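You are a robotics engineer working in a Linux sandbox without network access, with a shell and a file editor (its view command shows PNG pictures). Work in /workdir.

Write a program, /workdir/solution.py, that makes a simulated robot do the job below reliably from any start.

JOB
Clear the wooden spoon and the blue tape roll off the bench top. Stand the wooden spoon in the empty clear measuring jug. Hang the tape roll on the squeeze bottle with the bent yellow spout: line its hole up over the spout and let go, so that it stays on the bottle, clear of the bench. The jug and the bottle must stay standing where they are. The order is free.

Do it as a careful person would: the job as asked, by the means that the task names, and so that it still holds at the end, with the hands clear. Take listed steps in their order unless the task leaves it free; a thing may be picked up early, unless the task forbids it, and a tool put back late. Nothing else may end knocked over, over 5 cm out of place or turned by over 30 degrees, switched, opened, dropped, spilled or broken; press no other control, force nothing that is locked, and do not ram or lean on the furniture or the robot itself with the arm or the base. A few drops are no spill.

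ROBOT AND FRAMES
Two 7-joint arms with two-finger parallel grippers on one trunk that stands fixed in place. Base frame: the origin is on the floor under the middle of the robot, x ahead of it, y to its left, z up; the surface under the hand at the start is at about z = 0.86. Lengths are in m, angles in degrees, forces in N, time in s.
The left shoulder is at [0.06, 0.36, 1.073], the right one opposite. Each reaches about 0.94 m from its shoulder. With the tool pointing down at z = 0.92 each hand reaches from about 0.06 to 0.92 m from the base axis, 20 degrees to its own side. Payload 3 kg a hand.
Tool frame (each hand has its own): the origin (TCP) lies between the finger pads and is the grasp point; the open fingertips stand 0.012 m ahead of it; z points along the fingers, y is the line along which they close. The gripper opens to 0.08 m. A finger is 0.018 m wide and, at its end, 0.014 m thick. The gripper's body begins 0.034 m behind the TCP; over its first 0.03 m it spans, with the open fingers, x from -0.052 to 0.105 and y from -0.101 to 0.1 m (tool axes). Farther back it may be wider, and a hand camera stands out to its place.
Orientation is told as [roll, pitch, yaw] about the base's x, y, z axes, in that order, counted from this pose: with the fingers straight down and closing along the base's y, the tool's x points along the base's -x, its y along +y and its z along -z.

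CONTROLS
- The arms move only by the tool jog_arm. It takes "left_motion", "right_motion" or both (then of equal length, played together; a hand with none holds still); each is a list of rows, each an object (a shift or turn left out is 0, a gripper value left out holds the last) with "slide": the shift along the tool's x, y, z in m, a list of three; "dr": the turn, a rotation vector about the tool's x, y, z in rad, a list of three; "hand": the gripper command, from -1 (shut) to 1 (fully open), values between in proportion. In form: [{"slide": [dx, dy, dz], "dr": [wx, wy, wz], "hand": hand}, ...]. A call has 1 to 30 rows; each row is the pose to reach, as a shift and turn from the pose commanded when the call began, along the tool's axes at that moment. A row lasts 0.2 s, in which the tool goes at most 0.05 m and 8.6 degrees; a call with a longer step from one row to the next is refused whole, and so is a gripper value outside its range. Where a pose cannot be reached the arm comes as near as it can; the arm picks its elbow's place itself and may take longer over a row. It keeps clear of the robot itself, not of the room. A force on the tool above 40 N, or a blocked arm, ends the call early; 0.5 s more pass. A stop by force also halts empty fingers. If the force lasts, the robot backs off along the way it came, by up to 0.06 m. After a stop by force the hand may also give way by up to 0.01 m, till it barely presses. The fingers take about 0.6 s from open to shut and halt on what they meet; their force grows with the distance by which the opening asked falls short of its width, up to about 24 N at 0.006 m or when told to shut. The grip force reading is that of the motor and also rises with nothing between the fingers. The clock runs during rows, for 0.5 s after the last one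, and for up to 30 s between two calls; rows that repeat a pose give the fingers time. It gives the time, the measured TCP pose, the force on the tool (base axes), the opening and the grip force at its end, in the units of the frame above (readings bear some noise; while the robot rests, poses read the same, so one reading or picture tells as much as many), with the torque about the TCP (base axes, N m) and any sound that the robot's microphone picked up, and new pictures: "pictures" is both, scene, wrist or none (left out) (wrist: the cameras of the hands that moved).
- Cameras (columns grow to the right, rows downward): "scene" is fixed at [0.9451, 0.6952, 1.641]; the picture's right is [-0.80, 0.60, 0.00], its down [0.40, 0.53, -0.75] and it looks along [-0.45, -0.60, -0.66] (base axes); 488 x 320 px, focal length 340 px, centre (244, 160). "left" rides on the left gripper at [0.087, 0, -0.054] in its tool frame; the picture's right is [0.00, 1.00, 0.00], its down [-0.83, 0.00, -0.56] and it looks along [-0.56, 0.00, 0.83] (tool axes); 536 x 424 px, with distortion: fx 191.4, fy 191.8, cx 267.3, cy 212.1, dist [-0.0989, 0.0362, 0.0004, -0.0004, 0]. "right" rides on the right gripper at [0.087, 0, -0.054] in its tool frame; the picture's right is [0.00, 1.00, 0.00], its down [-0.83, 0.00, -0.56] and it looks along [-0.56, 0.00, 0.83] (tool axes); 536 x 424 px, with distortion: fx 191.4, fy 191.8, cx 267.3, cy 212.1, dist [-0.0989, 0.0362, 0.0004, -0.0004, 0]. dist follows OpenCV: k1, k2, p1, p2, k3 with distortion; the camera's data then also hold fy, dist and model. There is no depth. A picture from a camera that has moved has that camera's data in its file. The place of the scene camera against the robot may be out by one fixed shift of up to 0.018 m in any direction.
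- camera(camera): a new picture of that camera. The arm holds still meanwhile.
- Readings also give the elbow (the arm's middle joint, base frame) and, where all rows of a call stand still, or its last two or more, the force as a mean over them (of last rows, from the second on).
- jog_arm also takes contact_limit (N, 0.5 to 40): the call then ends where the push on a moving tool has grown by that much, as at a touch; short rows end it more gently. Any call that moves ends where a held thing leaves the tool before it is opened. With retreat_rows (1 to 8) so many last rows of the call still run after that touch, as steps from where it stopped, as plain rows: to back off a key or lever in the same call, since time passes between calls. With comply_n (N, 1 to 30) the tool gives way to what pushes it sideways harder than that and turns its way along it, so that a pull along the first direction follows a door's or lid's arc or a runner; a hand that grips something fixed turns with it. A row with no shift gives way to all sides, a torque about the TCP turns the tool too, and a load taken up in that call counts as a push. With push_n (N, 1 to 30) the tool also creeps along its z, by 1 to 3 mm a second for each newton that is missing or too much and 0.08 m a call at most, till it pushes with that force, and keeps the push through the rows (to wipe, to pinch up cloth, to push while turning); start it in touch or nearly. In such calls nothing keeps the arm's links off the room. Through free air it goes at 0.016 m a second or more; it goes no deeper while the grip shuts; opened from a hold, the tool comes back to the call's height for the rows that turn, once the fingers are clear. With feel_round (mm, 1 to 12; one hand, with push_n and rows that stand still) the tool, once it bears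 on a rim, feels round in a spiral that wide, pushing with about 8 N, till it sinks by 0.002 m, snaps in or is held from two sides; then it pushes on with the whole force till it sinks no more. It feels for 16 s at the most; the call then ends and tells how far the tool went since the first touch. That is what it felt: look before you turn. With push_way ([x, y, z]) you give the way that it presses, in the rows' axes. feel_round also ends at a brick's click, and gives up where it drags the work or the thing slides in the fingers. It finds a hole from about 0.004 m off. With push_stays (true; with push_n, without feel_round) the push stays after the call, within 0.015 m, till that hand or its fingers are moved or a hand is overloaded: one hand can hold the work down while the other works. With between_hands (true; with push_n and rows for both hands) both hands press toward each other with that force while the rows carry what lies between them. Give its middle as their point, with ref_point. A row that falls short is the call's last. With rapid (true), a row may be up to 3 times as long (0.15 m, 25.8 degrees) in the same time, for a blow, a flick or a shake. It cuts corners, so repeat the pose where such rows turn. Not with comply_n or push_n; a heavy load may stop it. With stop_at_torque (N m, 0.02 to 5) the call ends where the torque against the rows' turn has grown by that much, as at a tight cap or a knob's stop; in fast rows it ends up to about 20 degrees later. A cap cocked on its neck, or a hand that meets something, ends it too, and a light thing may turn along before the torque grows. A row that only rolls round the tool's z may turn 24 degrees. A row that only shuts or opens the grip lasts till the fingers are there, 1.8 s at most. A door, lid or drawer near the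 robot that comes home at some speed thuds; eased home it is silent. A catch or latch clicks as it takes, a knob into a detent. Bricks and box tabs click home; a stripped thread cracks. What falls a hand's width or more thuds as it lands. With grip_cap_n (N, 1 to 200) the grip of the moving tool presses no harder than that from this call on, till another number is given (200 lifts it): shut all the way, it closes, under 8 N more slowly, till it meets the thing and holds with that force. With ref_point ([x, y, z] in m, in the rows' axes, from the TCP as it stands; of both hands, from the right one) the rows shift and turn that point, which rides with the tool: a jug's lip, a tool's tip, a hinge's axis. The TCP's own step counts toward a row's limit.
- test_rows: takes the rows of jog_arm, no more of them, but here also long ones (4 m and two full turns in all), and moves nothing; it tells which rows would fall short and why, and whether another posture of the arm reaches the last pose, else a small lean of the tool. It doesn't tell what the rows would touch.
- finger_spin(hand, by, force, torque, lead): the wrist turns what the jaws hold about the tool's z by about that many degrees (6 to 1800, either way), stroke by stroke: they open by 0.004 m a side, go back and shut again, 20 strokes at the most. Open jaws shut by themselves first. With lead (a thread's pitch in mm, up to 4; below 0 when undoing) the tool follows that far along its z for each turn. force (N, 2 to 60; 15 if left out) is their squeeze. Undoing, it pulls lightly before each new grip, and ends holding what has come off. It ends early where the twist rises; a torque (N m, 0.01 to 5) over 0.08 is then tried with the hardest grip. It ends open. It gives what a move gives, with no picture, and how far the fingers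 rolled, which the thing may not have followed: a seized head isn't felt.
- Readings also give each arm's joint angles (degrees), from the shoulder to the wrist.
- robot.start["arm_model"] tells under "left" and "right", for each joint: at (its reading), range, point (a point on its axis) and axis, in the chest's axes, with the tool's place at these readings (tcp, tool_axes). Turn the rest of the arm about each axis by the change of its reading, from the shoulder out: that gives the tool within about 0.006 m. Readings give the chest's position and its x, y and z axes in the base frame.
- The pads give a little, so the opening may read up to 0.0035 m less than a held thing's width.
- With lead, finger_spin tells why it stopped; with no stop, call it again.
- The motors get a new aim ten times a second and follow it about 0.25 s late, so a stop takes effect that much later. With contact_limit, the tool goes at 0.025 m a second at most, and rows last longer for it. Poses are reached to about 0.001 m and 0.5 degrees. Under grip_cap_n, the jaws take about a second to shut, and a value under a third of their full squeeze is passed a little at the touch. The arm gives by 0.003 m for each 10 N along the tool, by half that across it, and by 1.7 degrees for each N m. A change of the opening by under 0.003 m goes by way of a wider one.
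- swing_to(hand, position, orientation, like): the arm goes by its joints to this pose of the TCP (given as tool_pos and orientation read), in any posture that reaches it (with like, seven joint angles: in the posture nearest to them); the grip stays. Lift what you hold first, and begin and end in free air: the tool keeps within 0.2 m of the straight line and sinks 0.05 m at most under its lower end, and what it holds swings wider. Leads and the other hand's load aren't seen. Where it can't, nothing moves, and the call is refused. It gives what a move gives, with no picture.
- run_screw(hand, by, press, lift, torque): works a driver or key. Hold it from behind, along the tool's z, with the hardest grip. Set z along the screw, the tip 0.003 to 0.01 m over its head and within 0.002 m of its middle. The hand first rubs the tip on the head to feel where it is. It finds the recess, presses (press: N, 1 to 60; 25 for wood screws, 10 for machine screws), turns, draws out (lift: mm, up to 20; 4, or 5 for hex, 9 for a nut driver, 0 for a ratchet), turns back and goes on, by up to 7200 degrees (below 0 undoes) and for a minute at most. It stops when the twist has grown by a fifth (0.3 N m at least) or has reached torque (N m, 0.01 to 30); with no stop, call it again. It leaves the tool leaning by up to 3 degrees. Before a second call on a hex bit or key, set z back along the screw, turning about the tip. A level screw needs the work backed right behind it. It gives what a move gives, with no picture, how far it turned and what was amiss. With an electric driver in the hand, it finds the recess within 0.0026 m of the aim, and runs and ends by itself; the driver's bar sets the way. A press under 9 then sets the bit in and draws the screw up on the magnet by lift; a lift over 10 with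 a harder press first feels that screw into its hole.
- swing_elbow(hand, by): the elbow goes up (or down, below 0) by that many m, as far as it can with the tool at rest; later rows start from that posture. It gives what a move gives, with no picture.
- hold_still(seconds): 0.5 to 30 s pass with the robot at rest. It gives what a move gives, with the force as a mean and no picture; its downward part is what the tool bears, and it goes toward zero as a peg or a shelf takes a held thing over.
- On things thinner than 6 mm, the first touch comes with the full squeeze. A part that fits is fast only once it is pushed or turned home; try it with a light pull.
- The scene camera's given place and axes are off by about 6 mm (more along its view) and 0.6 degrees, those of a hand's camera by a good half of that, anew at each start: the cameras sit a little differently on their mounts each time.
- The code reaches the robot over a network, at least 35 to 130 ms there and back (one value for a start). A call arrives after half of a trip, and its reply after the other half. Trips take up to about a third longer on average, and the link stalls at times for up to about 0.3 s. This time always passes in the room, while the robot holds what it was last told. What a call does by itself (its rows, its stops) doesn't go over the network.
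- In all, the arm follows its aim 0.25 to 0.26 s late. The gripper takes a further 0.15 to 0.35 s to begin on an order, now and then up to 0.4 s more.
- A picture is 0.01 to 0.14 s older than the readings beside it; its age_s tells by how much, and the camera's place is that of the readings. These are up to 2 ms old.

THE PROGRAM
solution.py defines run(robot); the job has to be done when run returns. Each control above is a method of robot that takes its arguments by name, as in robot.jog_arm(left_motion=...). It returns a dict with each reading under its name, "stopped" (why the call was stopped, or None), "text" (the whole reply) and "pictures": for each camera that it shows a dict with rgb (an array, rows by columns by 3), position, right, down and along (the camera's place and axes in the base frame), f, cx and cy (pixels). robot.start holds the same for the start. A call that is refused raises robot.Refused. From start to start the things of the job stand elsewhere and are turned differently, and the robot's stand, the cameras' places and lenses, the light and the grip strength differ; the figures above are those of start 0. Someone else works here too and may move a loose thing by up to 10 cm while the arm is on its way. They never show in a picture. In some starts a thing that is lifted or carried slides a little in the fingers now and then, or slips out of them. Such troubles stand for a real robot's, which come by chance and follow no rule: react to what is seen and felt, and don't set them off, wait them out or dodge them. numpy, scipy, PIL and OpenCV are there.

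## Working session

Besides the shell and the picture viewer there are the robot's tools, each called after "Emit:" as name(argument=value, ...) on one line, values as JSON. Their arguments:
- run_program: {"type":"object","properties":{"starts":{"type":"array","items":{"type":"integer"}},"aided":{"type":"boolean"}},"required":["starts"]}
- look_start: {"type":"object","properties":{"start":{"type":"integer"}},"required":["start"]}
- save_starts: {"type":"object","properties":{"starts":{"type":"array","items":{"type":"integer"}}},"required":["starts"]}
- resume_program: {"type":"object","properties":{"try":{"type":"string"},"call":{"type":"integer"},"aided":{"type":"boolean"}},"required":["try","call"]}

Start 0 reads:
t: 0.0
left_tool_pos: [0.5413, 0.2176, 1.2297]
left_orientation: [0.0, 0.0, 0.0]
left_wrist_force: [0.1, 0.3, 0.3]
left_torque: [-0.01, 0.01, -0.05]
left_gripper_width: 0.0799
left_grasp_force: 0.1
left_joint angles: [9.7, -10.7, 6.1, 107.2, 1.1, 83.4, 15.5]
left_elbow: [0.0821, 0.349, 1.4012]
right_tool_pos: [0.5653, -0.2313, 1.2784]
right_orientation: [0.0, 0.0, 0.0]
right_wrist_force: [0.3, 0.1, 0.3]
right_torque: [-0.01, 0.04, 0.0]
right_gripper_width: 0.08
right_grasp_force: 0.0
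right_joint angles: [8.7, -5.6, 5.2, 94.5, 0.5, 91.1, 13.9]
right_elbow: [0.1082, -0.3467, 1.3945]
chest position: [0.0003, -0.0001, 1.0732]
chest axes: [[1.0, -0.0002, 0.0], [0.0002, 1.0, 0.0], [0.0, 0.0, 1.0]]
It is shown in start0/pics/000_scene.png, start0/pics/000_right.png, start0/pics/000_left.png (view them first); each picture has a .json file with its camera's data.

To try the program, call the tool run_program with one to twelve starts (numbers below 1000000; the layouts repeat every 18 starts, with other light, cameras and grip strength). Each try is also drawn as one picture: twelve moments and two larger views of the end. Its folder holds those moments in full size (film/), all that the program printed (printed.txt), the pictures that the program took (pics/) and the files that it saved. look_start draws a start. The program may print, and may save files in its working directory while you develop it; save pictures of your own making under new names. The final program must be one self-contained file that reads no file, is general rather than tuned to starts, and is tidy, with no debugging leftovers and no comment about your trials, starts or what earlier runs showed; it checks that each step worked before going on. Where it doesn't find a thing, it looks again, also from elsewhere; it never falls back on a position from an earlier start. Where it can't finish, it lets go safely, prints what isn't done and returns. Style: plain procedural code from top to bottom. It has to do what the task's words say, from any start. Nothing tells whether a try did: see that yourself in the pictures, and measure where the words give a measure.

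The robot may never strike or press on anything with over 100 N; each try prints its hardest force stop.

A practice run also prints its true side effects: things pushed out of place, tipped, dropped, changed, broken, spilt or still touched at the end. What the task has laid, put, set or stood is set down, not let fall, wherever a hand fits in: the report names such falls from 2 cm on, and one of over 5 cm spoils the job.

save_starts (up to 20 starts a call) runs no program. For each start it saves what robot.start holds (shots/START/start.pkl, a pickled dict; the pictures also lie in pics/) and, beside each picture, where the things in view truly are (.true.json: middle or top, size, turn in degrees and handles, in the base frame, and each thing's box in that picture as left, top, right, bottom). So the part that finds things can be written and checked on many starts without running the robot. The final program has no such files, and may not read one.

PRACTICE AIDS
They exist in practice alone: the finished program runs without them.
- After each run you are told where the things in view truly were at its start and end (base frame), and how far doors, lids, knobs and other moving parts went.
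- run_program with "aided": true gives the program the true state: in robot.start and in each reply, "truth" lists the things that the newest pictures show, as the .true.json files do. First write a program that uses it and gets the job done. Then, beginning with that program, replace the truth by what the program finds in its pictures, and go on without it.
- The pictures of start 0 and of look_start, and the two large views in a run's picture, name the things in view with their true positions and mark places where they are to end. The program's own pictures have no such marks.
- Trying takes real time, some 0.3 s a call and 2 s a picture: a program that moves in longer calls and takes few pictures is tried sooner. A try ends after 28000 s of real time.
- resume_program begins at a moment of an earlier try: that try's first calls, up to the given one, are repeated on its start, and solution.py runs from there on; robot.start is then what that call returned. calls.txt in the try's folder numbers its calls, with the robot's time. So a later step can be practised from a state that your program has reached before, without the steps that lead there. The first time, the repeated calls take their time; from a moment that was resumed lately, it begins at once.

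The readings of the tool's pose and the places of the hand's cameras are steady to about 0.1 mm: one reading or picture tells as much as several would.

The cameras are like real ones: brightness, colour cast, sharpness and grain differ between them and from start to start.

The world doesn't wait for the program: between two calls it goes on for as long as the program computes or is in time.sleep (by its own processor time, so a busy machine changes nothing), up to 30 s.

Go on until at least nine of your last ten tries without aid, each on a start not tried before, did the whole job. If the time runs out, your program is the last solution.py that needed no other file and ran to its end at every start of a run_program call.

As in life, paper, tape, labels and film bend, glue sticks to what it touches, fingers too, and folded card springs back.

```bash
cd /workdir; ls -laR . | head -50; cat start0/pics/*.json; nproc; python3 -c "import cv2, scipy, numpy; print(cv2.__version__, scipy.__version__, numpy.__version__)"; python3 --version
```

```text
.:
total 16
drwxr-xr-x  4 agent agent 4096 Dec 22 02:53 .
drwxr-xr-x 22 root  root  4096 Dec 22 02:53 ..
drwxr-xr-x  2 agent agent 4096 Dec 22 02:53 pics
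drwxr-xr-x  3 agent agent 4096 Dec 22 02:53 start0

./pics:
total 8
drwxr-xr-x 2 agent agent 4096 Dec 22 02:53 .
drwxr-xr-x 4 agent agent 4096 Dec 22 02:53 ..

./start0:
total 12
drwxr-xr-x 3 agent agent 4096 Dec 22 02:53 .
drwxr-xr-x 4 agent agent 4096 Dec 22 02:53 ..
drwxr-xr-x 2 agent agent 4096 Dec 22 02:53 pics

./start0/pics:
total 880
drwxr-xr-x 2 agent agent   4096 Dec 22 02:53 .
drwxr-xr-x 3 agent agent   4096 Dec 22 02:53 ..
-rw-r--r-- 1 agent agent    271 Jan  1  1970 000_left.json
-rw-r--r-- 1 agent agent 288908 Jan  1  1970 000_left.png
-rw-r--r-- 1 agent agent    272 Jan  1  1970 000_right.json
-rw-r--r-- 1 agent agent 303700 Jan  1  1970 000_right.png
-rw-r--r-- 1 agent agent    197 Jan  1  1970 000_scene.json
-rw-r--r-- 1 agent agent 278697 Jan  1  1970 000_scene.png
{"position": [0.4545, 0.2171, 1.2846], "right": [0.0002, 1.0, 0.0016], "down": [0.8272, -0.001, 0.562], "along": [0.562, 0.0011, -0.8272], "f": 191.4, "cx": 267.3, "cy": 212.1, "fy": 191.8, "dist": [-0.0989, 0.0362, 0.0004, -0.0004, 0], "model": "radial", "age_s": 0.033}{"position": [0.4782, -0.2329, 1.332], "right": [-0.0, 1.0, 0.0015], "down": [0.8271, -0.0008, 0.5621], "along": [0.5621, 0.0012, -0.8271], "f": 191.4, "cx": 267.3, "cy": 212.1, "fy": 191.8, "dist": [-0.0989, 0.0362, 0.0004, -0.0004, 0], "model": "radial", "age_s": 0.052}{"position": [0.9451, 0.6952, 1.641], "right": [-0.7993, 0.6009, 0.0], "down": [0.3992, 0.5309, -0.7475], "along": [-0.4492, -0.5975, -0.6643], "f": 339.7, "cx": 244.0, "cy": 160.0, "age_s": 0.023}2
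4.12.0 1.16.1 2.3.5
Python 3.13.15
```

View /workdir/start0/pics/000_scene.png

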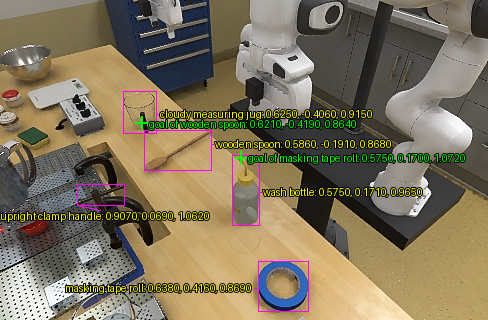

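View /workdir/start0/pics/000_left.png

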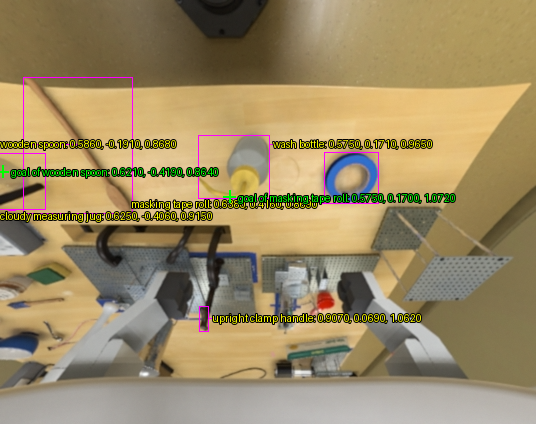

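View /workdir/start0/pics/000_right.png

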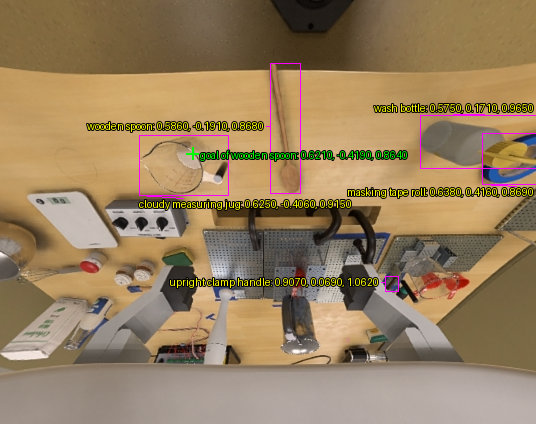

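Emit:
save_starts(starts=[0,1,2,3,4,5,6,7,8,9,10,11,12,13,14,15,16,17])

```text
shots/0: start.pkl, pics/000_scene.true.json, pics/000_right.true.json, pics/000_left.true.json
shots/1: start.pkl, pics/000_scene.true.json, pics/000_right.true.json, pics/000_left.true.json
shots/2: start.pkl, pics/000_scene.true.json, pics/000_right.true.json, pics/000_left.true.json
shots/3: start.pkl, pics/000_scene.true.json, pics/000_right.true.json, pics/000_left.true.json
shots/4: start.pkl, pics/000_scene.true.json, pics/000_right.true.json, pics/000_left.true.json
shots/5: start.pkl, pics/000_scene.true.json, pics/000_right.true.json, pics/000_left.true.json
shots/6: start.pkl, pics/000_scene.true.json, pics/000_right.true.json, pics/000_left.true.json
shots/7: start.pkl, pics/000_scene.true.json, pics/000_right.true.json, pics/000_left.true.json
shots/8: start.pkl, pics/000_scene.true.json, pics/000_right.true.json, pics/000_left.true.json
shots/9: start.pkl, pics/000_scene.true.json, pics/000_right.true.json, pics/000_left.true.json
shots/10: start.pkl, pics/000_scene.true.json, pics/000_right.true.json, pics/000_left.true.json
shots/11: start.pkl, pics/000_scene.true.json, pics/000_right.true.json, pics/000_left.true.json
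shots/12: start.pkl, pics/000_scene.true.json, pics/000_right.true.json, pics/000_left.true.json
shots/13: start.pkl, pics/000_scene.true.json, pics/000_right.true.json, pics/000_left.true.json
shots/14: start.pkl, pics/000_scene.true.json, pics/000_right.true.json, pics/000_left.true.json
shots/15: start.pkl, pics/000_scene.true.json, pics/000_right.true.json, pics/000_left.true.json
shots/16: start.pkl, pics/000_scene.true.json, pics/000_right.true.json, pics/000_left.true.json
shots/17: start.pkl, pics/000_scene.true.json, pics/000_right.true.json, pics/000_left.true.json
```

```bash
cd /workdir; ls -R shots/0; cat shots/0/pics/000_scene.true.json; echo; python3 -c "
import pickle
s=pickle.load(open('shots/0/start.pkl','rb'))
for k,v in s.items():
    if k=='pictures':
        for c,p in v.items(): print(c,{a:(b if a!='rgb' else b.shape) for a,b in p.items()})
    else: print(k,':',v)
"
```

```text
shots/0:
pics
start.pkl

shots/0/pics:
000_left.json
000_left.png
000_left.true.json
000_right.json
000_right.png
000_right.true.json
000_scene.json
000_scene.png
000_scene.true.json
{"time_s": 0.0, "things": [{"name": "wooden spoon", "centre": [0.586, -0.191, 0.868], "size": [0.299, 0.048, 0.016], "yaw": 11.0, "tilt": 0, "foot_top_z": [0.86, 0.876], "handles": [[0.528, -0.202, 0.866]], "box": [144, 130, 211, 170]}, {"name": "cloudy jug", "top": [0.621, -0.419, 0.864], "size": [0.06, 0.06], "yaw": -107.0}, {"name": "masking tape roll", "centre": [0.638, 0.416, 0.869], "size": [0.12, 0.117, 0.019], "yaw": -83.0, "tilt": 0, "foot_top_z": [0.86, 0.879], "box": [258, 261, 308, 311]}, {"name": "wash bottle", "centre": [0.575, 0.171, 0.965], "size": [0.103, 0.074, 0.209], "yaw": 80.0, "tilt": 0, "foot_top_z": [0.86, 1.069], "box": [232, 155, 259, 225]}, {"name": "cloudy measuring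 jug", "centre": [0.625, -0.406, 0.915], "size": [0.169, 0.113, 0.11], "yaw": -107.0, "tilt": 0, "foot_top_z": [0.86, 0.97], "handles": [[0.647, -0.336, 0.928]], "box": [123, 91, 156, 133]}, {"name": "upright clamp handle", "centre": [0.907, 0.069, 1.062], "moves": "slides", "axis": [-1.0, 0.1, 0.0], "now": 0.0, "shut_open": [0.0, -0.043], "box": [77, 184, 124, 205]}]}
stopped : None
text : t: 0.0
left_tool_pos: [0.5413, 0.2176, 1.2297]
left_orientation: [0.0, 0.0, 0.0]
left_wrist_force: [0.1, 0.3, 0.3]
left_torque: [-0.01, 0.01, -0.05]
left_gripper_width: 0.0799
left_grasp_force: 0.1
left_joint angles: [9.7, -10.7, 6.1, 107.2, 1.1, 83.4, 15.5]
left_elbow: [0.0821, 0.349, 1.4012]
right_tool_pos: [0.5653, -0.2313, 1.2784]
right_orientation: [0.0, 0.0, 0.0]
right_wrist_force: [0.3, 0.1, 0.3]
right_torque: [-0.01, 0.04, 0.0]
right_gripper_width: 0.08
right_grasp_force: 0.0
right_joint angles: [8.7, -5.6, 5.2, 94.5, 0.5, 91.1, 13.9]
right_elbow: [0.1082, -0.3467, 1.3945]
chest position: [0.0003, -0.0001, 1.0732]
chest axes: [[1.0, -0.0002, 0.0], [0.0002, 1.0, 0.0], [0.0, 0.0, 1.0]]
t : 0.0
left_tool_pos : [0.5413, 0.2176, 1.2297]
left_orientation : [0.0, 0.0, 0.0]
left_wrist_force : [0.1, 0.3, 0.3]
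left_torque : [-0.01, 0.01, -0.05]
left_gripper_width : 0.0799
left_grasp_force : 0.1
left_joint angles : [9.7, -10.7, 6.1, 107.2, 1.1, 83.4, 15.5]
left_elbow : [0.0821, 0.349, 1.4012]
right_tool_pos : [0.5653, -0.2313, 1.2784]
right_orientation : [0.0, 0.0, 0.0]
right_wrist_force : [0.3, 0.1, 0.3]
right_torque : [-0.01, 0.04, 0.0]
right_gripper_width : 0.08
right_grasp_force : 0.0
right_joint angles : [8.7, -5.6, 5.2, 94.5, 0.5, 91.1, 13.9]
right_elbow : [0.1082, -0.3467, 1.3945]
chest position : [0.0003, -0.0001, 1.0732]
chest axes : [[1.0, -0.0002, 0.0], [0.0002, 1.0, 0.0], [0.0, 0.0, 1.0]]
scene {'position': array([0.9451, 0.6952, 1.641 ]), 'right': array([-0.7993,  0.6009,  0.    ]), 'down': array([ 0.3992,  0.5309, -0.7475]), 'along': array([-0.4492, -0.5975, -0.6643]), 'f': 339.7, 'cx': 244.0, 'cy': 160.0, 'age_s': 0.023, 'rgb': (320, 488, 3)}
right {'position': array([ 0.4782, -0.2329,  1.332 ]), 'right': array([-0.    ,  1.    ,  0.0015]), 'down': array([ 8.271e-01, -8.000e-04,  5.621e-01]), 'along': array([ 0.5621,  0.0012, -0.8271]), 'f': 191.4, 'cx': 267.3, 'cy': 212.1, 'fy': 191.8, 'dist': array([-0.0989,  0.0362,  0.0004, -0.0004,  0.    ]), 'model': 'radial', 'age_s': 0.052, 'rgb': (424, 536, 3)}
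left {'position': array([0.4545, 0.2171, 1.2846]), 'right': array([2.0e-04, 1.0e+00, 1.6e-03]), 'down': array([ 0.8272, -0.001 ,  0.562 ]), 'along': array([ 0.562 ,  0.0011, -0.8272]), 'f': 191.4, 'cx': 267.3, 'cy': 212.1, 'fy': 191.8, 'dist': array([-0.0989,  0.0362,  0.0004, -0.0004,  0.    ]), 'model': 'radial', 'age_s': 0.033, 'rgb': (424, 536, 3)}
arm_model : {'left': {'at': [9.65, -10.66, 6.13, 107.19, 1.14, 83.42, 15.53], 'range': [[-164.0, 164.0], [-99.0, 99.0], [-164.0, 164.0], [6.0, 174.0], [-164.0, 164.0], [-33.0, 179.0], [-209.0, 119.0]], 'point': [[0.06, 0.36, 0.0], [0.06, 0.36, 0.0], [0.0024, 0.3698, 0.3105], [0.0804, 0.3476, 0.3257], [0.4566, 0.2413, 0.3636], [0.4566, 0.2413, 0.3636], [0.5413, 0.2177, 0.2566]], 'axis': [[0.0, 0.0, -1.0], [0.1677, 0.9858, 0.0], [0.1823, -0.031, -0.9827], [0.2701, 0.9626, 0.0197], [-0.9571, 0.2662, 0.1147], [0.268, 0.9634, -0.0001], [0.0002, 0.0, 1.0]], 'slides': [False, False, False, False, False, False, False], 'tcp': [0.5413, 0.2177, 0.1566], 'tool_axes': [[-1.0, 0.0002, 0.0002], [0.0002, 1.0, 0.0], [-0.0002, 0.0, -1.0]]}, 'right': {'at': [8.69, -5.64, 5.22, 94.5, 0.51, 91.12, 13.91], 'range': [[-164.0, 164.0], [-99.0, 99.0], [-164.0, 164.0], [6.0, 174.0], [-164.0, 164.0], [-33.0, 179.0], [-209.0, 119.0]], 'point': [[0.06, -0.36, 0.0], [0.06, -0.36, 0.0], [0.0293, -0.3647, 0.3145], [0.109, -0.3449, 0.3225], [0.4799, -0.2524, 0.4125], [0.4799, -0.2524, 0.4125], [0.5654, -0.2313, 0.3055]], 'axis': [[0.0, 0.0, 1.0], [-0.1511, 0.9885, 0.0], [-0.0972, -0.0149, 0.9952], [-0.24, 0.9707, -0.0089], [0.9705, 0.2401, 0.0195], [-0.2402, 0.9707, 0.0], [-0.0001, -0.0001, -1.0]], 'slides': [False, False, False, False, False, False, False], 'tcp': [0.5653, -0.2313, 0.2055], 'tool_axes': [[-1.0, 0.0002, 0.0001], [0.0002, 1.0, -0.0001], [-0.0001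, -0.0001, -1.0]]}}
```

```bash
cd /workdir; mkdir -p dev; cat > dev/mont.py <<'E'
import pickle,sys,numpy as np,cv2
for cam in ['scene','left','right']:
  for part in range(2):
    ims=[]
    for i in range(part*9,part*9+9):
        s=pickle.load(open(f'shots/{i}/start.pkl','rb'))
        im=np.ascontiguousarray(s['pictures'][cam]['rgb']).copy()
        cv2.putText(im,str(i),(5,20),0,0.7,(255,0,0),2)
        ims.append(im)
    h=max(i.shape[0] for i in ims);w=max(i.shape[1] for i in ims)
    ims=[np.pad(i,((0,h-i.shape[0]),(0,w-i.shape[1]),(0,0))) for i in ims]
    M=np.vstack([np.hstack(ims[r*3:r*3+3]) for r in range(3)])
    cv2.imwrite(f'dev/m_{cam}{part}.png',M[...,::-1])
E
python3 dev/mont.py
```

```text
(no output)
```

View /workdir/dev/m_scene0.png

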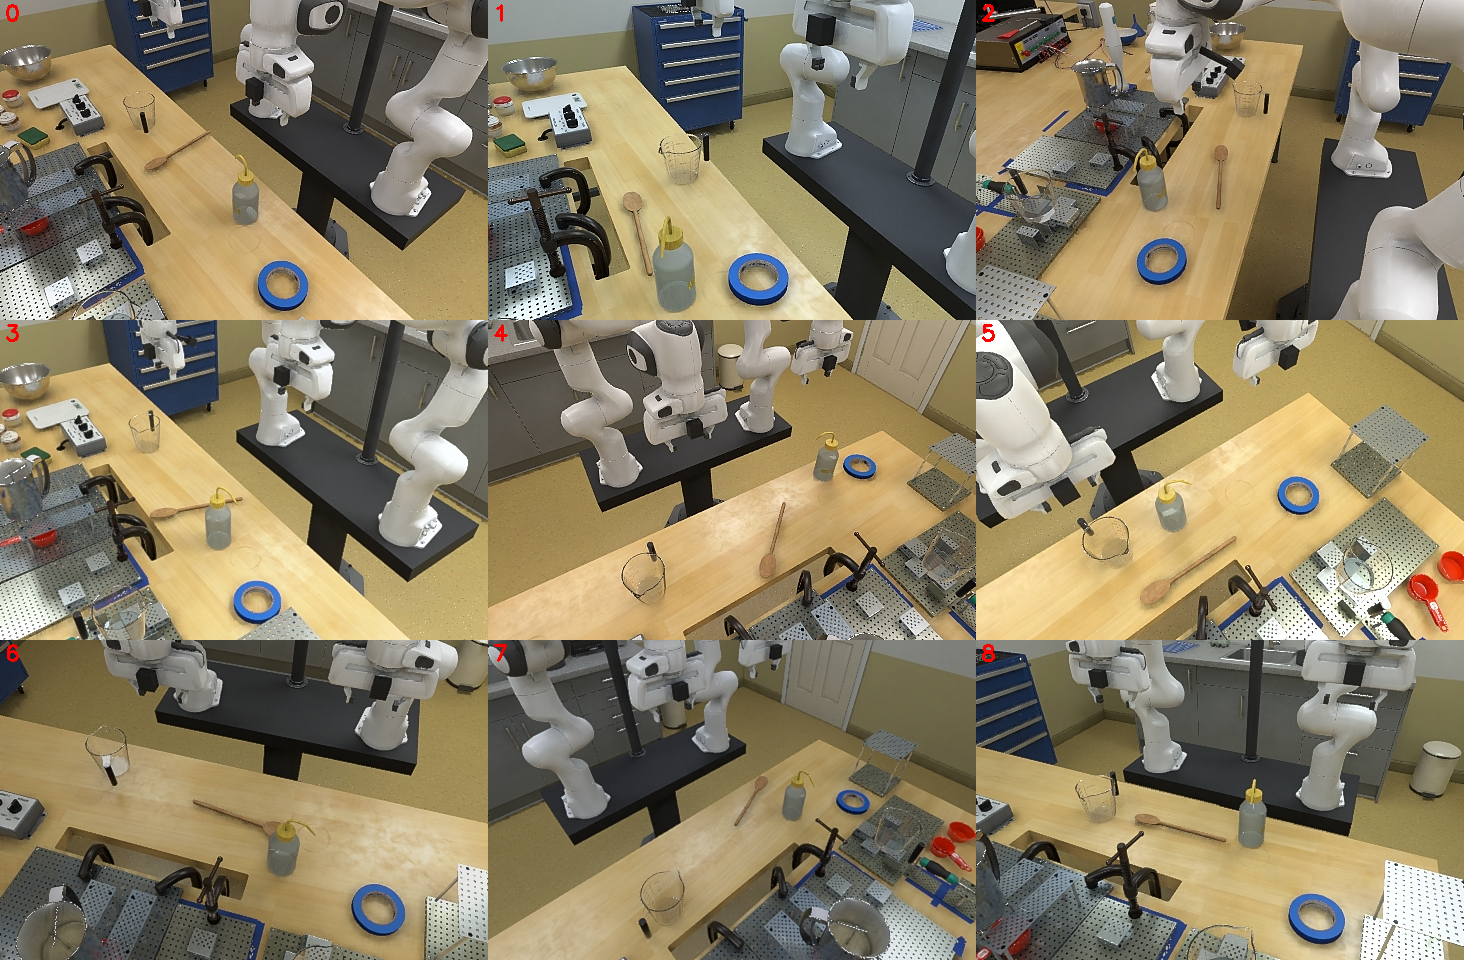

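View /workdir/dev/m_scene1.png

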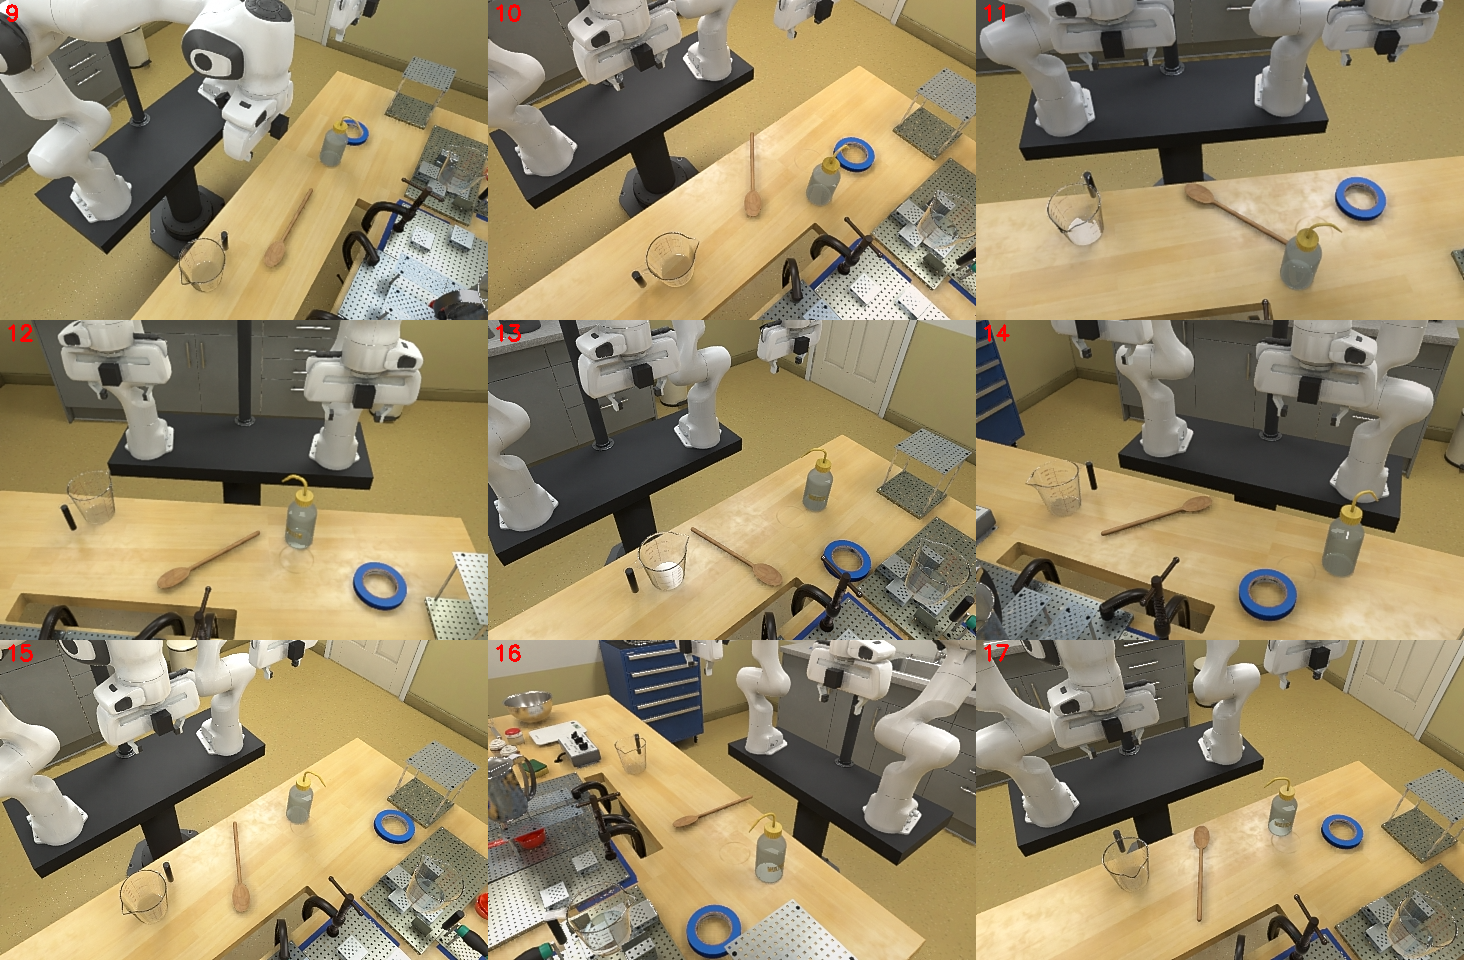

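```bash
cd /workdir; cat > dev/tr.py <<'E'
import pickle,json,sys
def truth(i):
    T={}
    for c in ['scene','left','right']:
        for t in json.load(open(f'shots/{i}/pics/000_{c}.true.json'))['things']:
            T[t['name']]=t
    return T
if __name__=='__main__':
  for i in range(18):
    s=pickle.load(open(f'shots/{i}/start.pkl','rb'))
    print(i,s['left_tool_pos'],s['right_tool_pos'],s['chest position'],s['pictures']['scene']['position'])
    for n,t in truth(i).items():
        if 'clamp' in n or n=='cloudy jug': continue
        print('   ',n[:14],t.get('centre',t.get('top')),t.get('size'),t.get('yaw'),t.get('foot_top_z'),t.get('handles',''))
E
python3 dev/tr.py
```

```text
0 [0.5413, 0.2176, 1.2297] [0.5653, -0.2313, 1.2784] [0.0003, -0.0001, 1.0732] [0.9451 0.6952 1.641 ]
    wooden spoon [0.586, -0.191, 0.868] [0.299, 0.048, 0.016] 11.0 [0.86, 0.876] [[0.528, -0.202, 0.866]]
    masking tape r [0.638, 0.416, 0.869] [0.12, 0.117, 0.019] -83.0 [0.86, 0.879] 
    wash bottle [0.575, 0.171, 0.965] [0.103, 0.074, 0.209] 80.0 [0.86, 1.069] 
    cloudy measuri [0.625, -0.406, 0.915] [0.169, 0.113, 0.11] -107.0 [0.86, 0.97] [[0.647, -0.336, 0.928]]
1 [0.5116, 0.2439, 1.2946] [0.5503, -0.145, 1.2868] [-0.0001, -0.0001, 1.073] [0.8995 0.6726 1.4823]
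    wooden spoon [0.783, -0.043, 0.868] [0.299, 0.048, 0.016] -97.0 [0.86, 0.876] [[0.791, 0.016, 0.866]]
    masking tape r [0.611, 0.215, 0.869] [0.12, 0.117, 0.019] -138.0 [0.86, 0.879] 
    wash bottle [0.779, 0.188, 0.965] [0.103, 0.074, 0.209] -121.0 [0.86, 1.069] 
    cloudy measuri [0.594, -0.215, 0.915] [0.169, 0.113, 0.11] 15.0 [0.86, 0.97] [[0.523, -0.234, 0.928]]
2 [0.4864, 0.2114, 1.2632] [0.6468, -0.1902, 1.2312] [0.0002, -0.0001, 1.0731] [0.2547 0.7469 1.5734]
    wooden spoon [0.49, -0.005, 0.868] [0.299, 0.048, 0.016] -75.0 [0.86, 0.876] [[0.475, 0.053, 0.866]]
    masking tape r [0.534, 0.344, 0.869] [0.12, 0.117, 0.019] 104.0 [0.86, 0.879] 
    wash bottle [0.641, 0.177, 0.965] [0.103, 0.074, 0.209] -95.0 [0.86, 1.069] 
    dispenser trig [0.937, -0.17, 1.057] None None None [[0.928, -0.174, 1.07]]
    batter dispens [0.976, -0.149, 1.037] [0.156, 0.108, 0.163] -153.0 [0.955, 1.118] [[0.91, -0.183, 1.055]]
    cloudy measuri [0.487, -0.413, 0.915] [0.169, 0.113, 0.11] -17.0 [0.86, 0.97] [[0.417, -0.392, 0.928]]
    blender button [1.036, -0.398, 1.19] None None None 
3 [0.4759, 0.2191, 1.3063] [0.6145, -0.1975, 1.2544] [0.0, 0.0001, 1.073] [1.1315 0.9357 1.8114]
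    wooden spoon [0.636, -0.007, 0.868] [0.299, 0.048, 0.016] -17.0 [0.86, 0.876] [[0.579, 0.011, 0.866]]
    masking tape r [0.693, 0.394, 0.869] [0.12, 0.117, 0.019] -100.0 [0.86, 0.879] 
    wash bottle [0.65, 0.164, 0.965] [0.103, 0.074, 0.209] -67.0 [0.86, 1.069] 
    cloudy measuri [0.608, -0.43, 0.915] [0.169, 0.113, 0.11] 50.0 [0.86, 0.97] [[0.561, -0.486, 0.928]]
4 [0.4612, 0.2845, 1.2234] [0.5574, -0.2072, 1.2365] [-0.0, 0.0002, 1.0731] [ 1.1593 -0.4206  1.771 ]
    wooden spoon [0.717, -0.019, 0.868] [0.299, 0.048, 0.016] -48.0 [0.86, 0.876] [[0.677, 0.025, 0.866]]
    masking tape r [0.621, 0.449, 0.869] [0.12, 0.117, 0.019] -155.0 [0.86, 0.879] 
    wash bottle [0.57, 0.29, 0.965] [0.103, 0.074, 0.209] 62.0 [0.86, 1.069] 
    cloudy measuri [0.669, -0.424, 0.915] [0.169, 0.113, 0.11] -31.0 [0.86, 0.97] [[0.606, -0.386, 0.928]]
5 [0.5781, 0.3039, 1.2365] [0.5846, -0.19, 1.2131] [0.0, -0.0002, 1.0728] [ 0.9898 -0.1674  1.7728]
    wooden spoon [0.732, -0.047, 0.868] [0.299, 0.048, 0.016] -91.0 [0.86, 0.876] [[0.734, 0.012, 0.866]]
    masking tape r [0.743, 0.331, 0.869] [0.12, 0.117, 0.019] -23.0 [0.86, 0.879] 
    wash bottle [0.592, 0.005, 0.965] [0.103, 0.074, 0.209] -108.0 [0.86, 1.069] 
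    cloudy measuri [0.563, -0.19, 0.915] [0.169, 0.113, 0.11] 20.0 [0.86, 0.97] [[0.494, -0.215, 0.928]]
6 [0.5073, 0.2514, 1.2367] [0.6101, -0.1794, 1.2388] [0.0, -0.0002, 1.073] [1.2078 0.1904 1.7832]
    wooden spoon [0.628, -0.003, 0.868] [0.299, 0.048, 0.016] 83.0 [0.86, 0.876] [[0.621, -0.062, 0.866]]
    masking tape r [0.787, 0.382, 0.869] [0.12, 0.117, 0.019] -171.0 [0.86, 0.879] 
    wash bottle [0.73, 0.149, 0.965] [0.103, 0.074, 0.209] -90.0 [0.86, 1.069] 
    cloudy measuri [0.562, -0.42, 0.915] [0.169, 0.113, 0.11] -151.0 [0.86, 0.97] [[0.626, -0.384, 0.928]]
7 [0.5046, 0.2131, 1.3096] [0.5408, -0.159, 1.3096] [0.0002, -0.0001, 1.0729] [ 1.1718 -0.5245  1.6717]
    wooden spoon [0.589, 0.099, 0.868] [0.299, 0.048, 0.016] 113.0 [0.86, 0.876] [[0.611, 0.044, 0.866]]
    masking tape r [0.862, 0.377, 0.869] [0.12, 0.117, 0.019] -140.0 [0.86, 0.879] 
    wash bottle [0.753, 0.163, 0.965] [0.103, 0.074, 0.209] -179.0 [0.86, 1.069] 
8 [0.5138, 0.4069, 1.2902] [0.5738, -0.132, 1.2375] [-0.0, 0.0001, 1.073] [1.2639 0.4285 1.5334]
    wooden spoon [0.558, 0.012, 0.868] [0.299, 0.048, 0.016] -89.0 [0.86, 0.876] [[0.557, 0.071, 0.866]]
    masking tape r [0.72, 0.443, 0.869] [0.12, 0.117, 0.019] -150.0 [0.86, 0.879] 
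    wash bottle [0.532, 0.226, 0.965] [0.103, 0.074, 0.209] -168.0 [0.86, 1.069] 
    cloudy measuri [0.572, -0.248, 0.915] [0.169, 0.113, 0.11] 3.0 [0.86, 0.97] [[0.499, -0.251, 0.928]]
9 [0.5726, 0.1972, 1.3053] [0.5602, -0.1982, 1.223] [0.0002, 0.0, 1.0732] [ 0.7956 -0.5984  1.7325]
    wooden spoon [0.653, -0.141, 0.868] [0.299, 0.048, 0.016] -87.0 [0.86, 0.876] [[0.65, -0.082, 0.866]]
    masking tape r [0.654, 0.317, 0.869] [0.12, 0.117, 0.019] 62.0 [0.86, 0.879] 
    wash bottle [0.654, 0.162, 0.965] [0.103, 0.074, 0.209] 180.0 [0.86, 1.069] 
    cloudy measuri [0.537, -0.39, 0.915] [0.169, 0.113, 0.11] -92.0 [0.86, 0.97] [[0.539, -0.317, 0.928]]
10 [0.5314, 0.3029, 1.2294] [0.4703, -0.1192, 1.2809] [-0.0001, 0.0001, 1.0732] [ 1.0075 -0.3213  1.7695]
    wooden spoon [0.601, 0.088, 0.868] [0.299, 0.048, 0.016] -41.0 [0.86, 0.876] [[0.556, 0.127, 0.866]]
    masking tape r [0.755, 0.367, 0.869] [0.12, 0.117, 0.019] 148.0 [0.86, 0.879] 
    wash bottle [0.78, 0.199, 0.965] [0.103, 0.074, 0.209] -90.0 [0.86, 1.069] 
11 [0.4683, 0.3921, 1.2316] [0.4785, -0.0807, 1.2766] [-0.0, 0.0, 1.0731] [1.1156 0.019  1.7608]
    wooden spoon [0.563, 0.124, 0.868] [0.299, 0.048, 0.016] -131.0 [0.86, 0.876] [[0.602, 0.169, 0.866]]
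    masking tape r [0.557, 0.434, 0.869] [0.12, 0.117, 0.019] -18.0 [0.86, 0.879] 
    wash bottle [0.73, 0.249, 0.965] [0.103, 0.074, 0.209] -90.0 [0.86, 1.069] 
    cloudy measuri [0.546, -0.23, 0.915] [0.169, 0.113, 0.11] -14.0 [0.86, 0.97] [[0.475, -0.212, 0.928]]
12 [0.5743, 0.2784, 1.2565] [0.5508, -0.1838, 1.2683] [-0.0002, -0.0001, 1.0729] [1.2301 0.113  1.6721]
    wooden spoon [0.648, -0.013, 0.868] [0.299, 0.048, 0.016] -51.0 [0.86, 0.876] [[0.611, 0.033, 0.866]]
    masking tape r [0.697, 0.393, 0.869] [0.12, 0.117, 0.019] 9.0 [0.86, 0.879] 
    wash bottle [0.557, 0.195, 0.965] [0.103, 0.074, 0.209] 54.0 [0.86, 1.069] 
    cloudy measuri [0.53, -0.362, 0.915] [0.169, 0.113, 0.11] 155.0 [0.86, 0.97] [[0.596, -0.393, 0.928]]
13 [0.4829, 0.3706, 1.2333] [0.4798, -0.0715, 1.282] [-0.0001, 0.0, 1.0729] [ 1.1199 -0.3293  1.6612]
    wooden spoon [0.681, 0.027, 0.868] [0.299, 0.048, 0.016] 15.0 [0.86, 0.876] [[0.624, 0.012, 0.866]]
    masking tape r [0.883, 0.249, 0.869] [0.12, 0.117, 0.019] 32.0 [0.86, 0.879] 
    wash bottle [0.673, 0.338, 0.965] [0.103, 0.074, 0.209] 40.0 [0.86, 1.069] 
    cloudy measuri [0.628, -0.157, 0.915] [0.169, 0.113, 0.11] 89.0 [0.86, 0.97] [[0.627, -0.23, 0.928]]
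14 [0.553, 0.223, 1.2357] [0.5618, -0.1805, 1.2918] [-0.0, -0.0001, 1.073] [1.2179 0.2953 1.5868]
    wooden spoon [0.536, -0.118, 0.868] [0.299, 0.048, 0.016] 136.0 [0.86, 0.876] [[0.579, -0.159, 0.866]]
    masking tape r [0.673, 0.208, 0.869] [0.12, 0.117, 0.019] -7.0 [0.86, 0.879] 
    wash bottle [0.521, 0.346, 0.965] [0.103, 0.074, 0.209] -45.0 [0.86, 1.069] 
    cloudy measuri [0.572, -0.368, 0.915] [0.169, 0.113, 0.11] -34.0 [0.86, 0.97] [[0.511, -0.327, 0.928]]
15 [0.427, 0.291, 1.2979] [0.4749, -0.0993, 1.3036] [-0.0, -0.0002, 1.073] [ 1.0485 -0.3134  1.8066]
    wooden spoon [0.61, 0.002, 0.868] [0.299, 0.048, 0.016] -33.0 [0.86, 0.876] [[0.56, 0.035, 0.866]]
    masking tape r [0.808, 0.465, 0.869] [0.12, 0.117, 0.019] -53.0 [0.86, 0.879] 
    wash bottle [0.598, 0.269, 0.965] [0.103, 0.074, 0.209] -154.0 [0.86, 1.069] 
    cloudy measuri [0.569, -0.251, 0.915] [0.169, 0.113, 0.11] -70.0 [0.86, 0.97] [[0.544, -0.182, 0.928]]
16 [0.4195, 0.3133, 1.2579] [0.549, -0.1027, 1.2703] [0.0001, 0.0, 1.0731] [1.0778 0.7604 1.5487]
    wooden spoon [0.619, 0.064, 0.868] [0.299, 0.048, 0.016] -4.0 [0.86, 0.876] [[0.56, 0.068, 0.866]]
    masking tape r [0.865, 0.418, 0.869] [0.12, 0.117, 0.019] 70.0 [0.86, 0.879] 
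    wash bottle [0.666, 0.359, 0.965] [0.103, 0.074, 0.209] 167.0 [0.86, 1.069] 
17 [0.5072, 0.3024, 1.3062] [0.4651, -0.1379, 1.2433] [0.0, -0.0001, 1.073] [ 1.0612 -0.2184  1.6857]
    wooden spoon [0.6, -0.018, 0.868] [0.299, 0.048, 0.016] 153.0 [0.86, 0.876] [[0.653, -0.046, 0.866]]
    masking tape r [0.684, 0.416, 0.869] [0.12, 0.117, 0.019] 122.0 [0.86, 0.879] 
    wash bottle [0.57, 0.251, 0.965] [0.103, 0.074, 0.209] 58.0 [0.86, 1.069] 
    cloudy measuri [0.523, -0.191, 0.915] [0.169, 0.113, 0.11] 0.0 [0.86, 0.97] [[0.449, -0.191, 0.928]]
```

View /workdir/dev/m_left0.png

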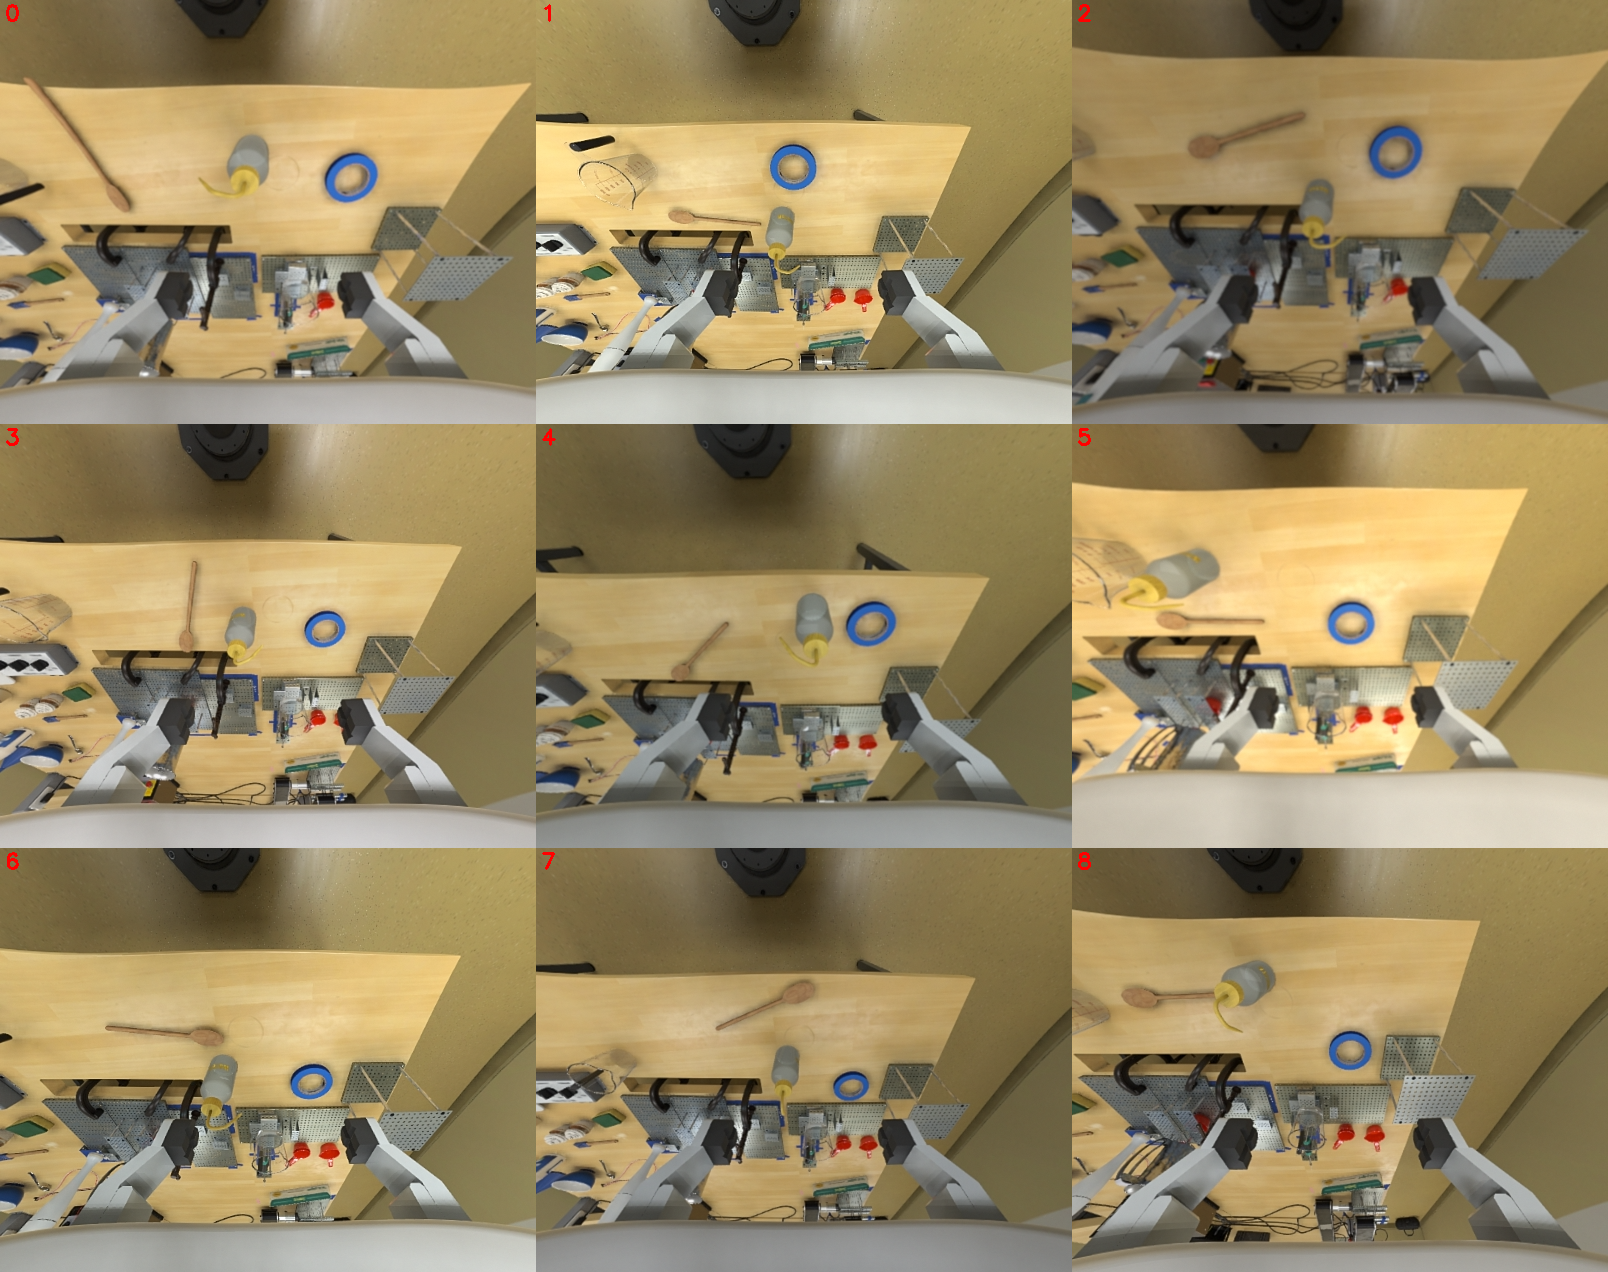

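View /workdir/dev/m_right0.png

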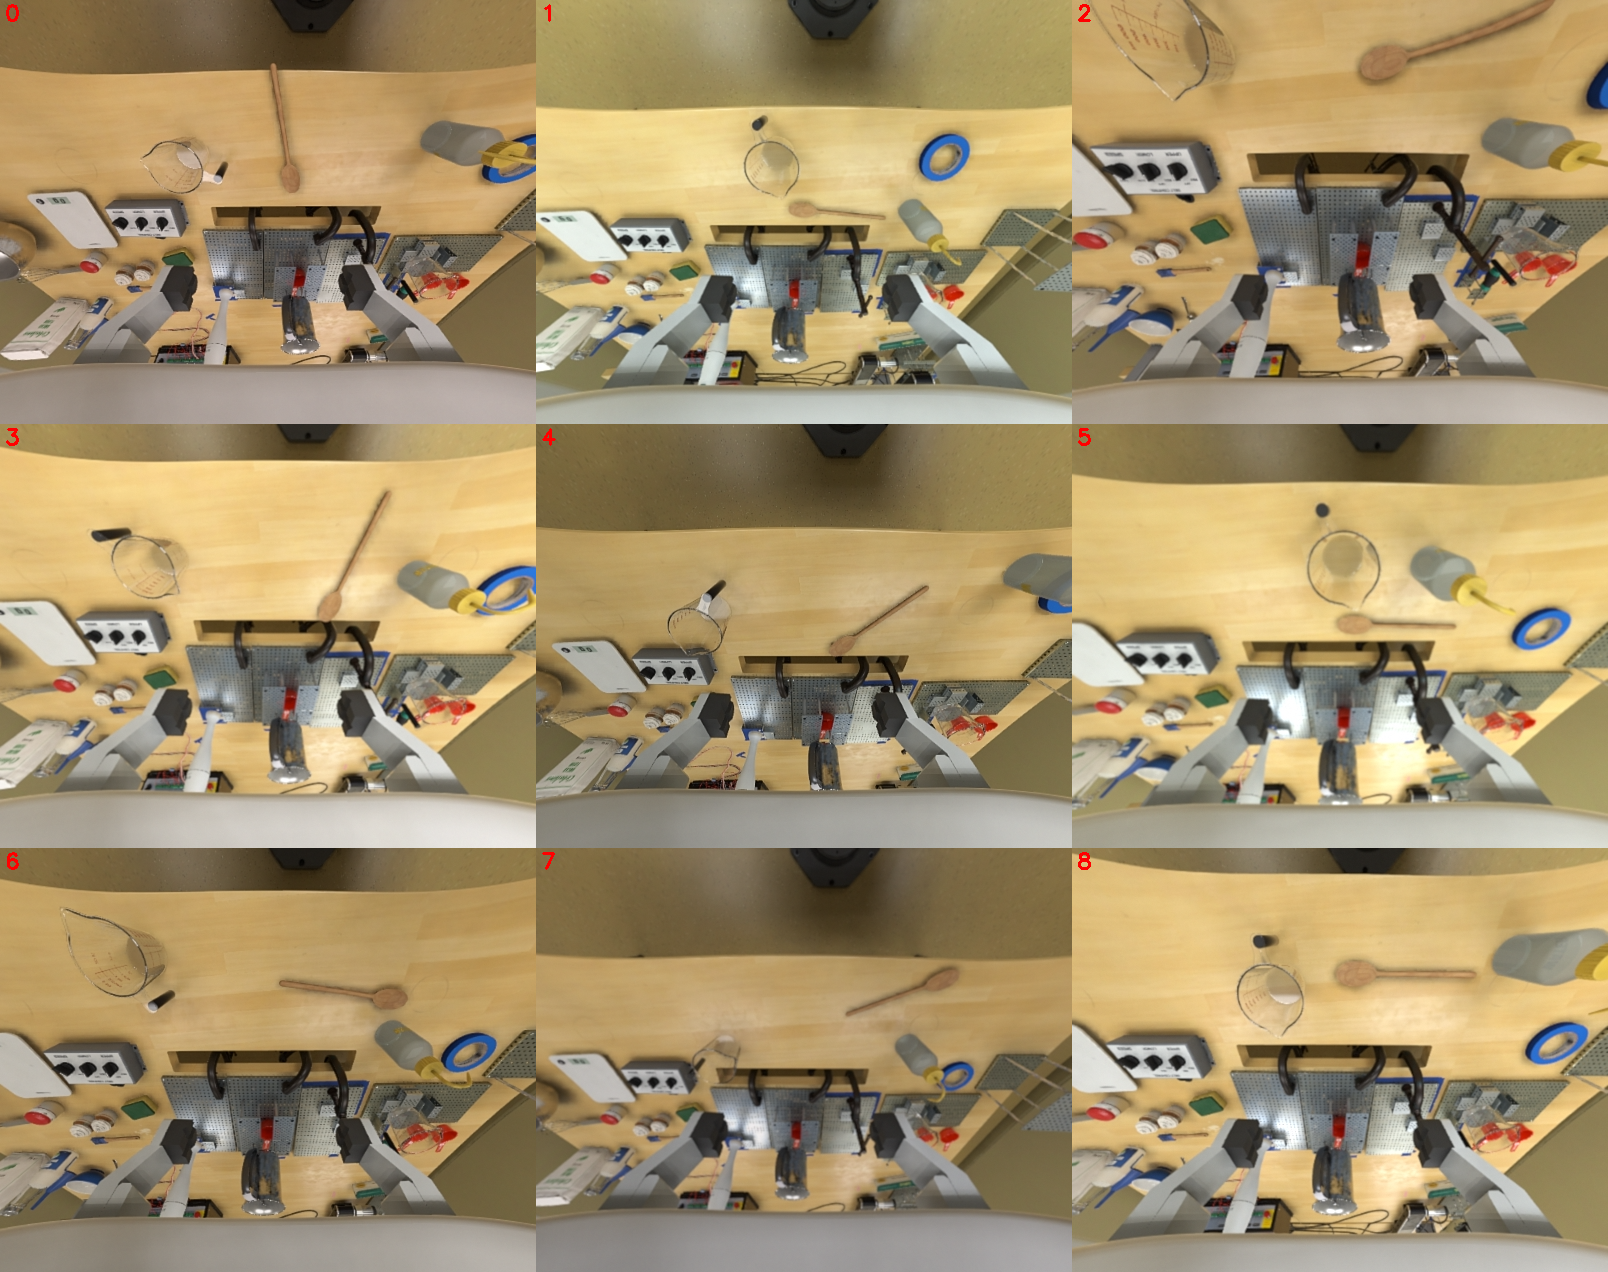

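Emit:
look_start(start=1)

```text
t: 0.0
left_tool_pos: [0.5116, 0.2439, 1.2946]
left_orientation: [0.0, 0.0, 0.0]
left_wrist_force: [0.2, -0.6, -0.2]
left_torque: [0.01, 0.02, 0.0]
left_gripper_width: 0.08
left_grasp_force: 0.0
left_joint angles: [6.0, -14.9, 7.0, 101.9, 1.8, 93.0, 12.8]
left_elbow: [0.0592, 0.352, 1.4015]
right_tool_pos: [0.5503, -0.145, 1.2868]
right_orientation: [0.0, 0.0, 0.0]
right_wrist_force: [0.1, -0.2, 0.7]
right_torque: [0.01, -0.03, 0.02]
right_gripper_width: 0.0798
right_grasp_force: 0.2
right_joint angles: [18.5, -2.6, 5.0, 89.8, 0.2, 92.8, 23.5]
right_elbow: [0.12, -0.3316, 1.3896]
chest position: [-0.0001, -0.0001, 1.073]
chest axes: [[1.0, -0.0002, 0.0], [0.0002, 1.0, 0.0], [0.0, 0.0, 1.0]]
pictures: runs/002_start1/pics/000_scene.png, runs/002_start1/pics/000_right.png, runs/002_start1/pics/000_left.png
```

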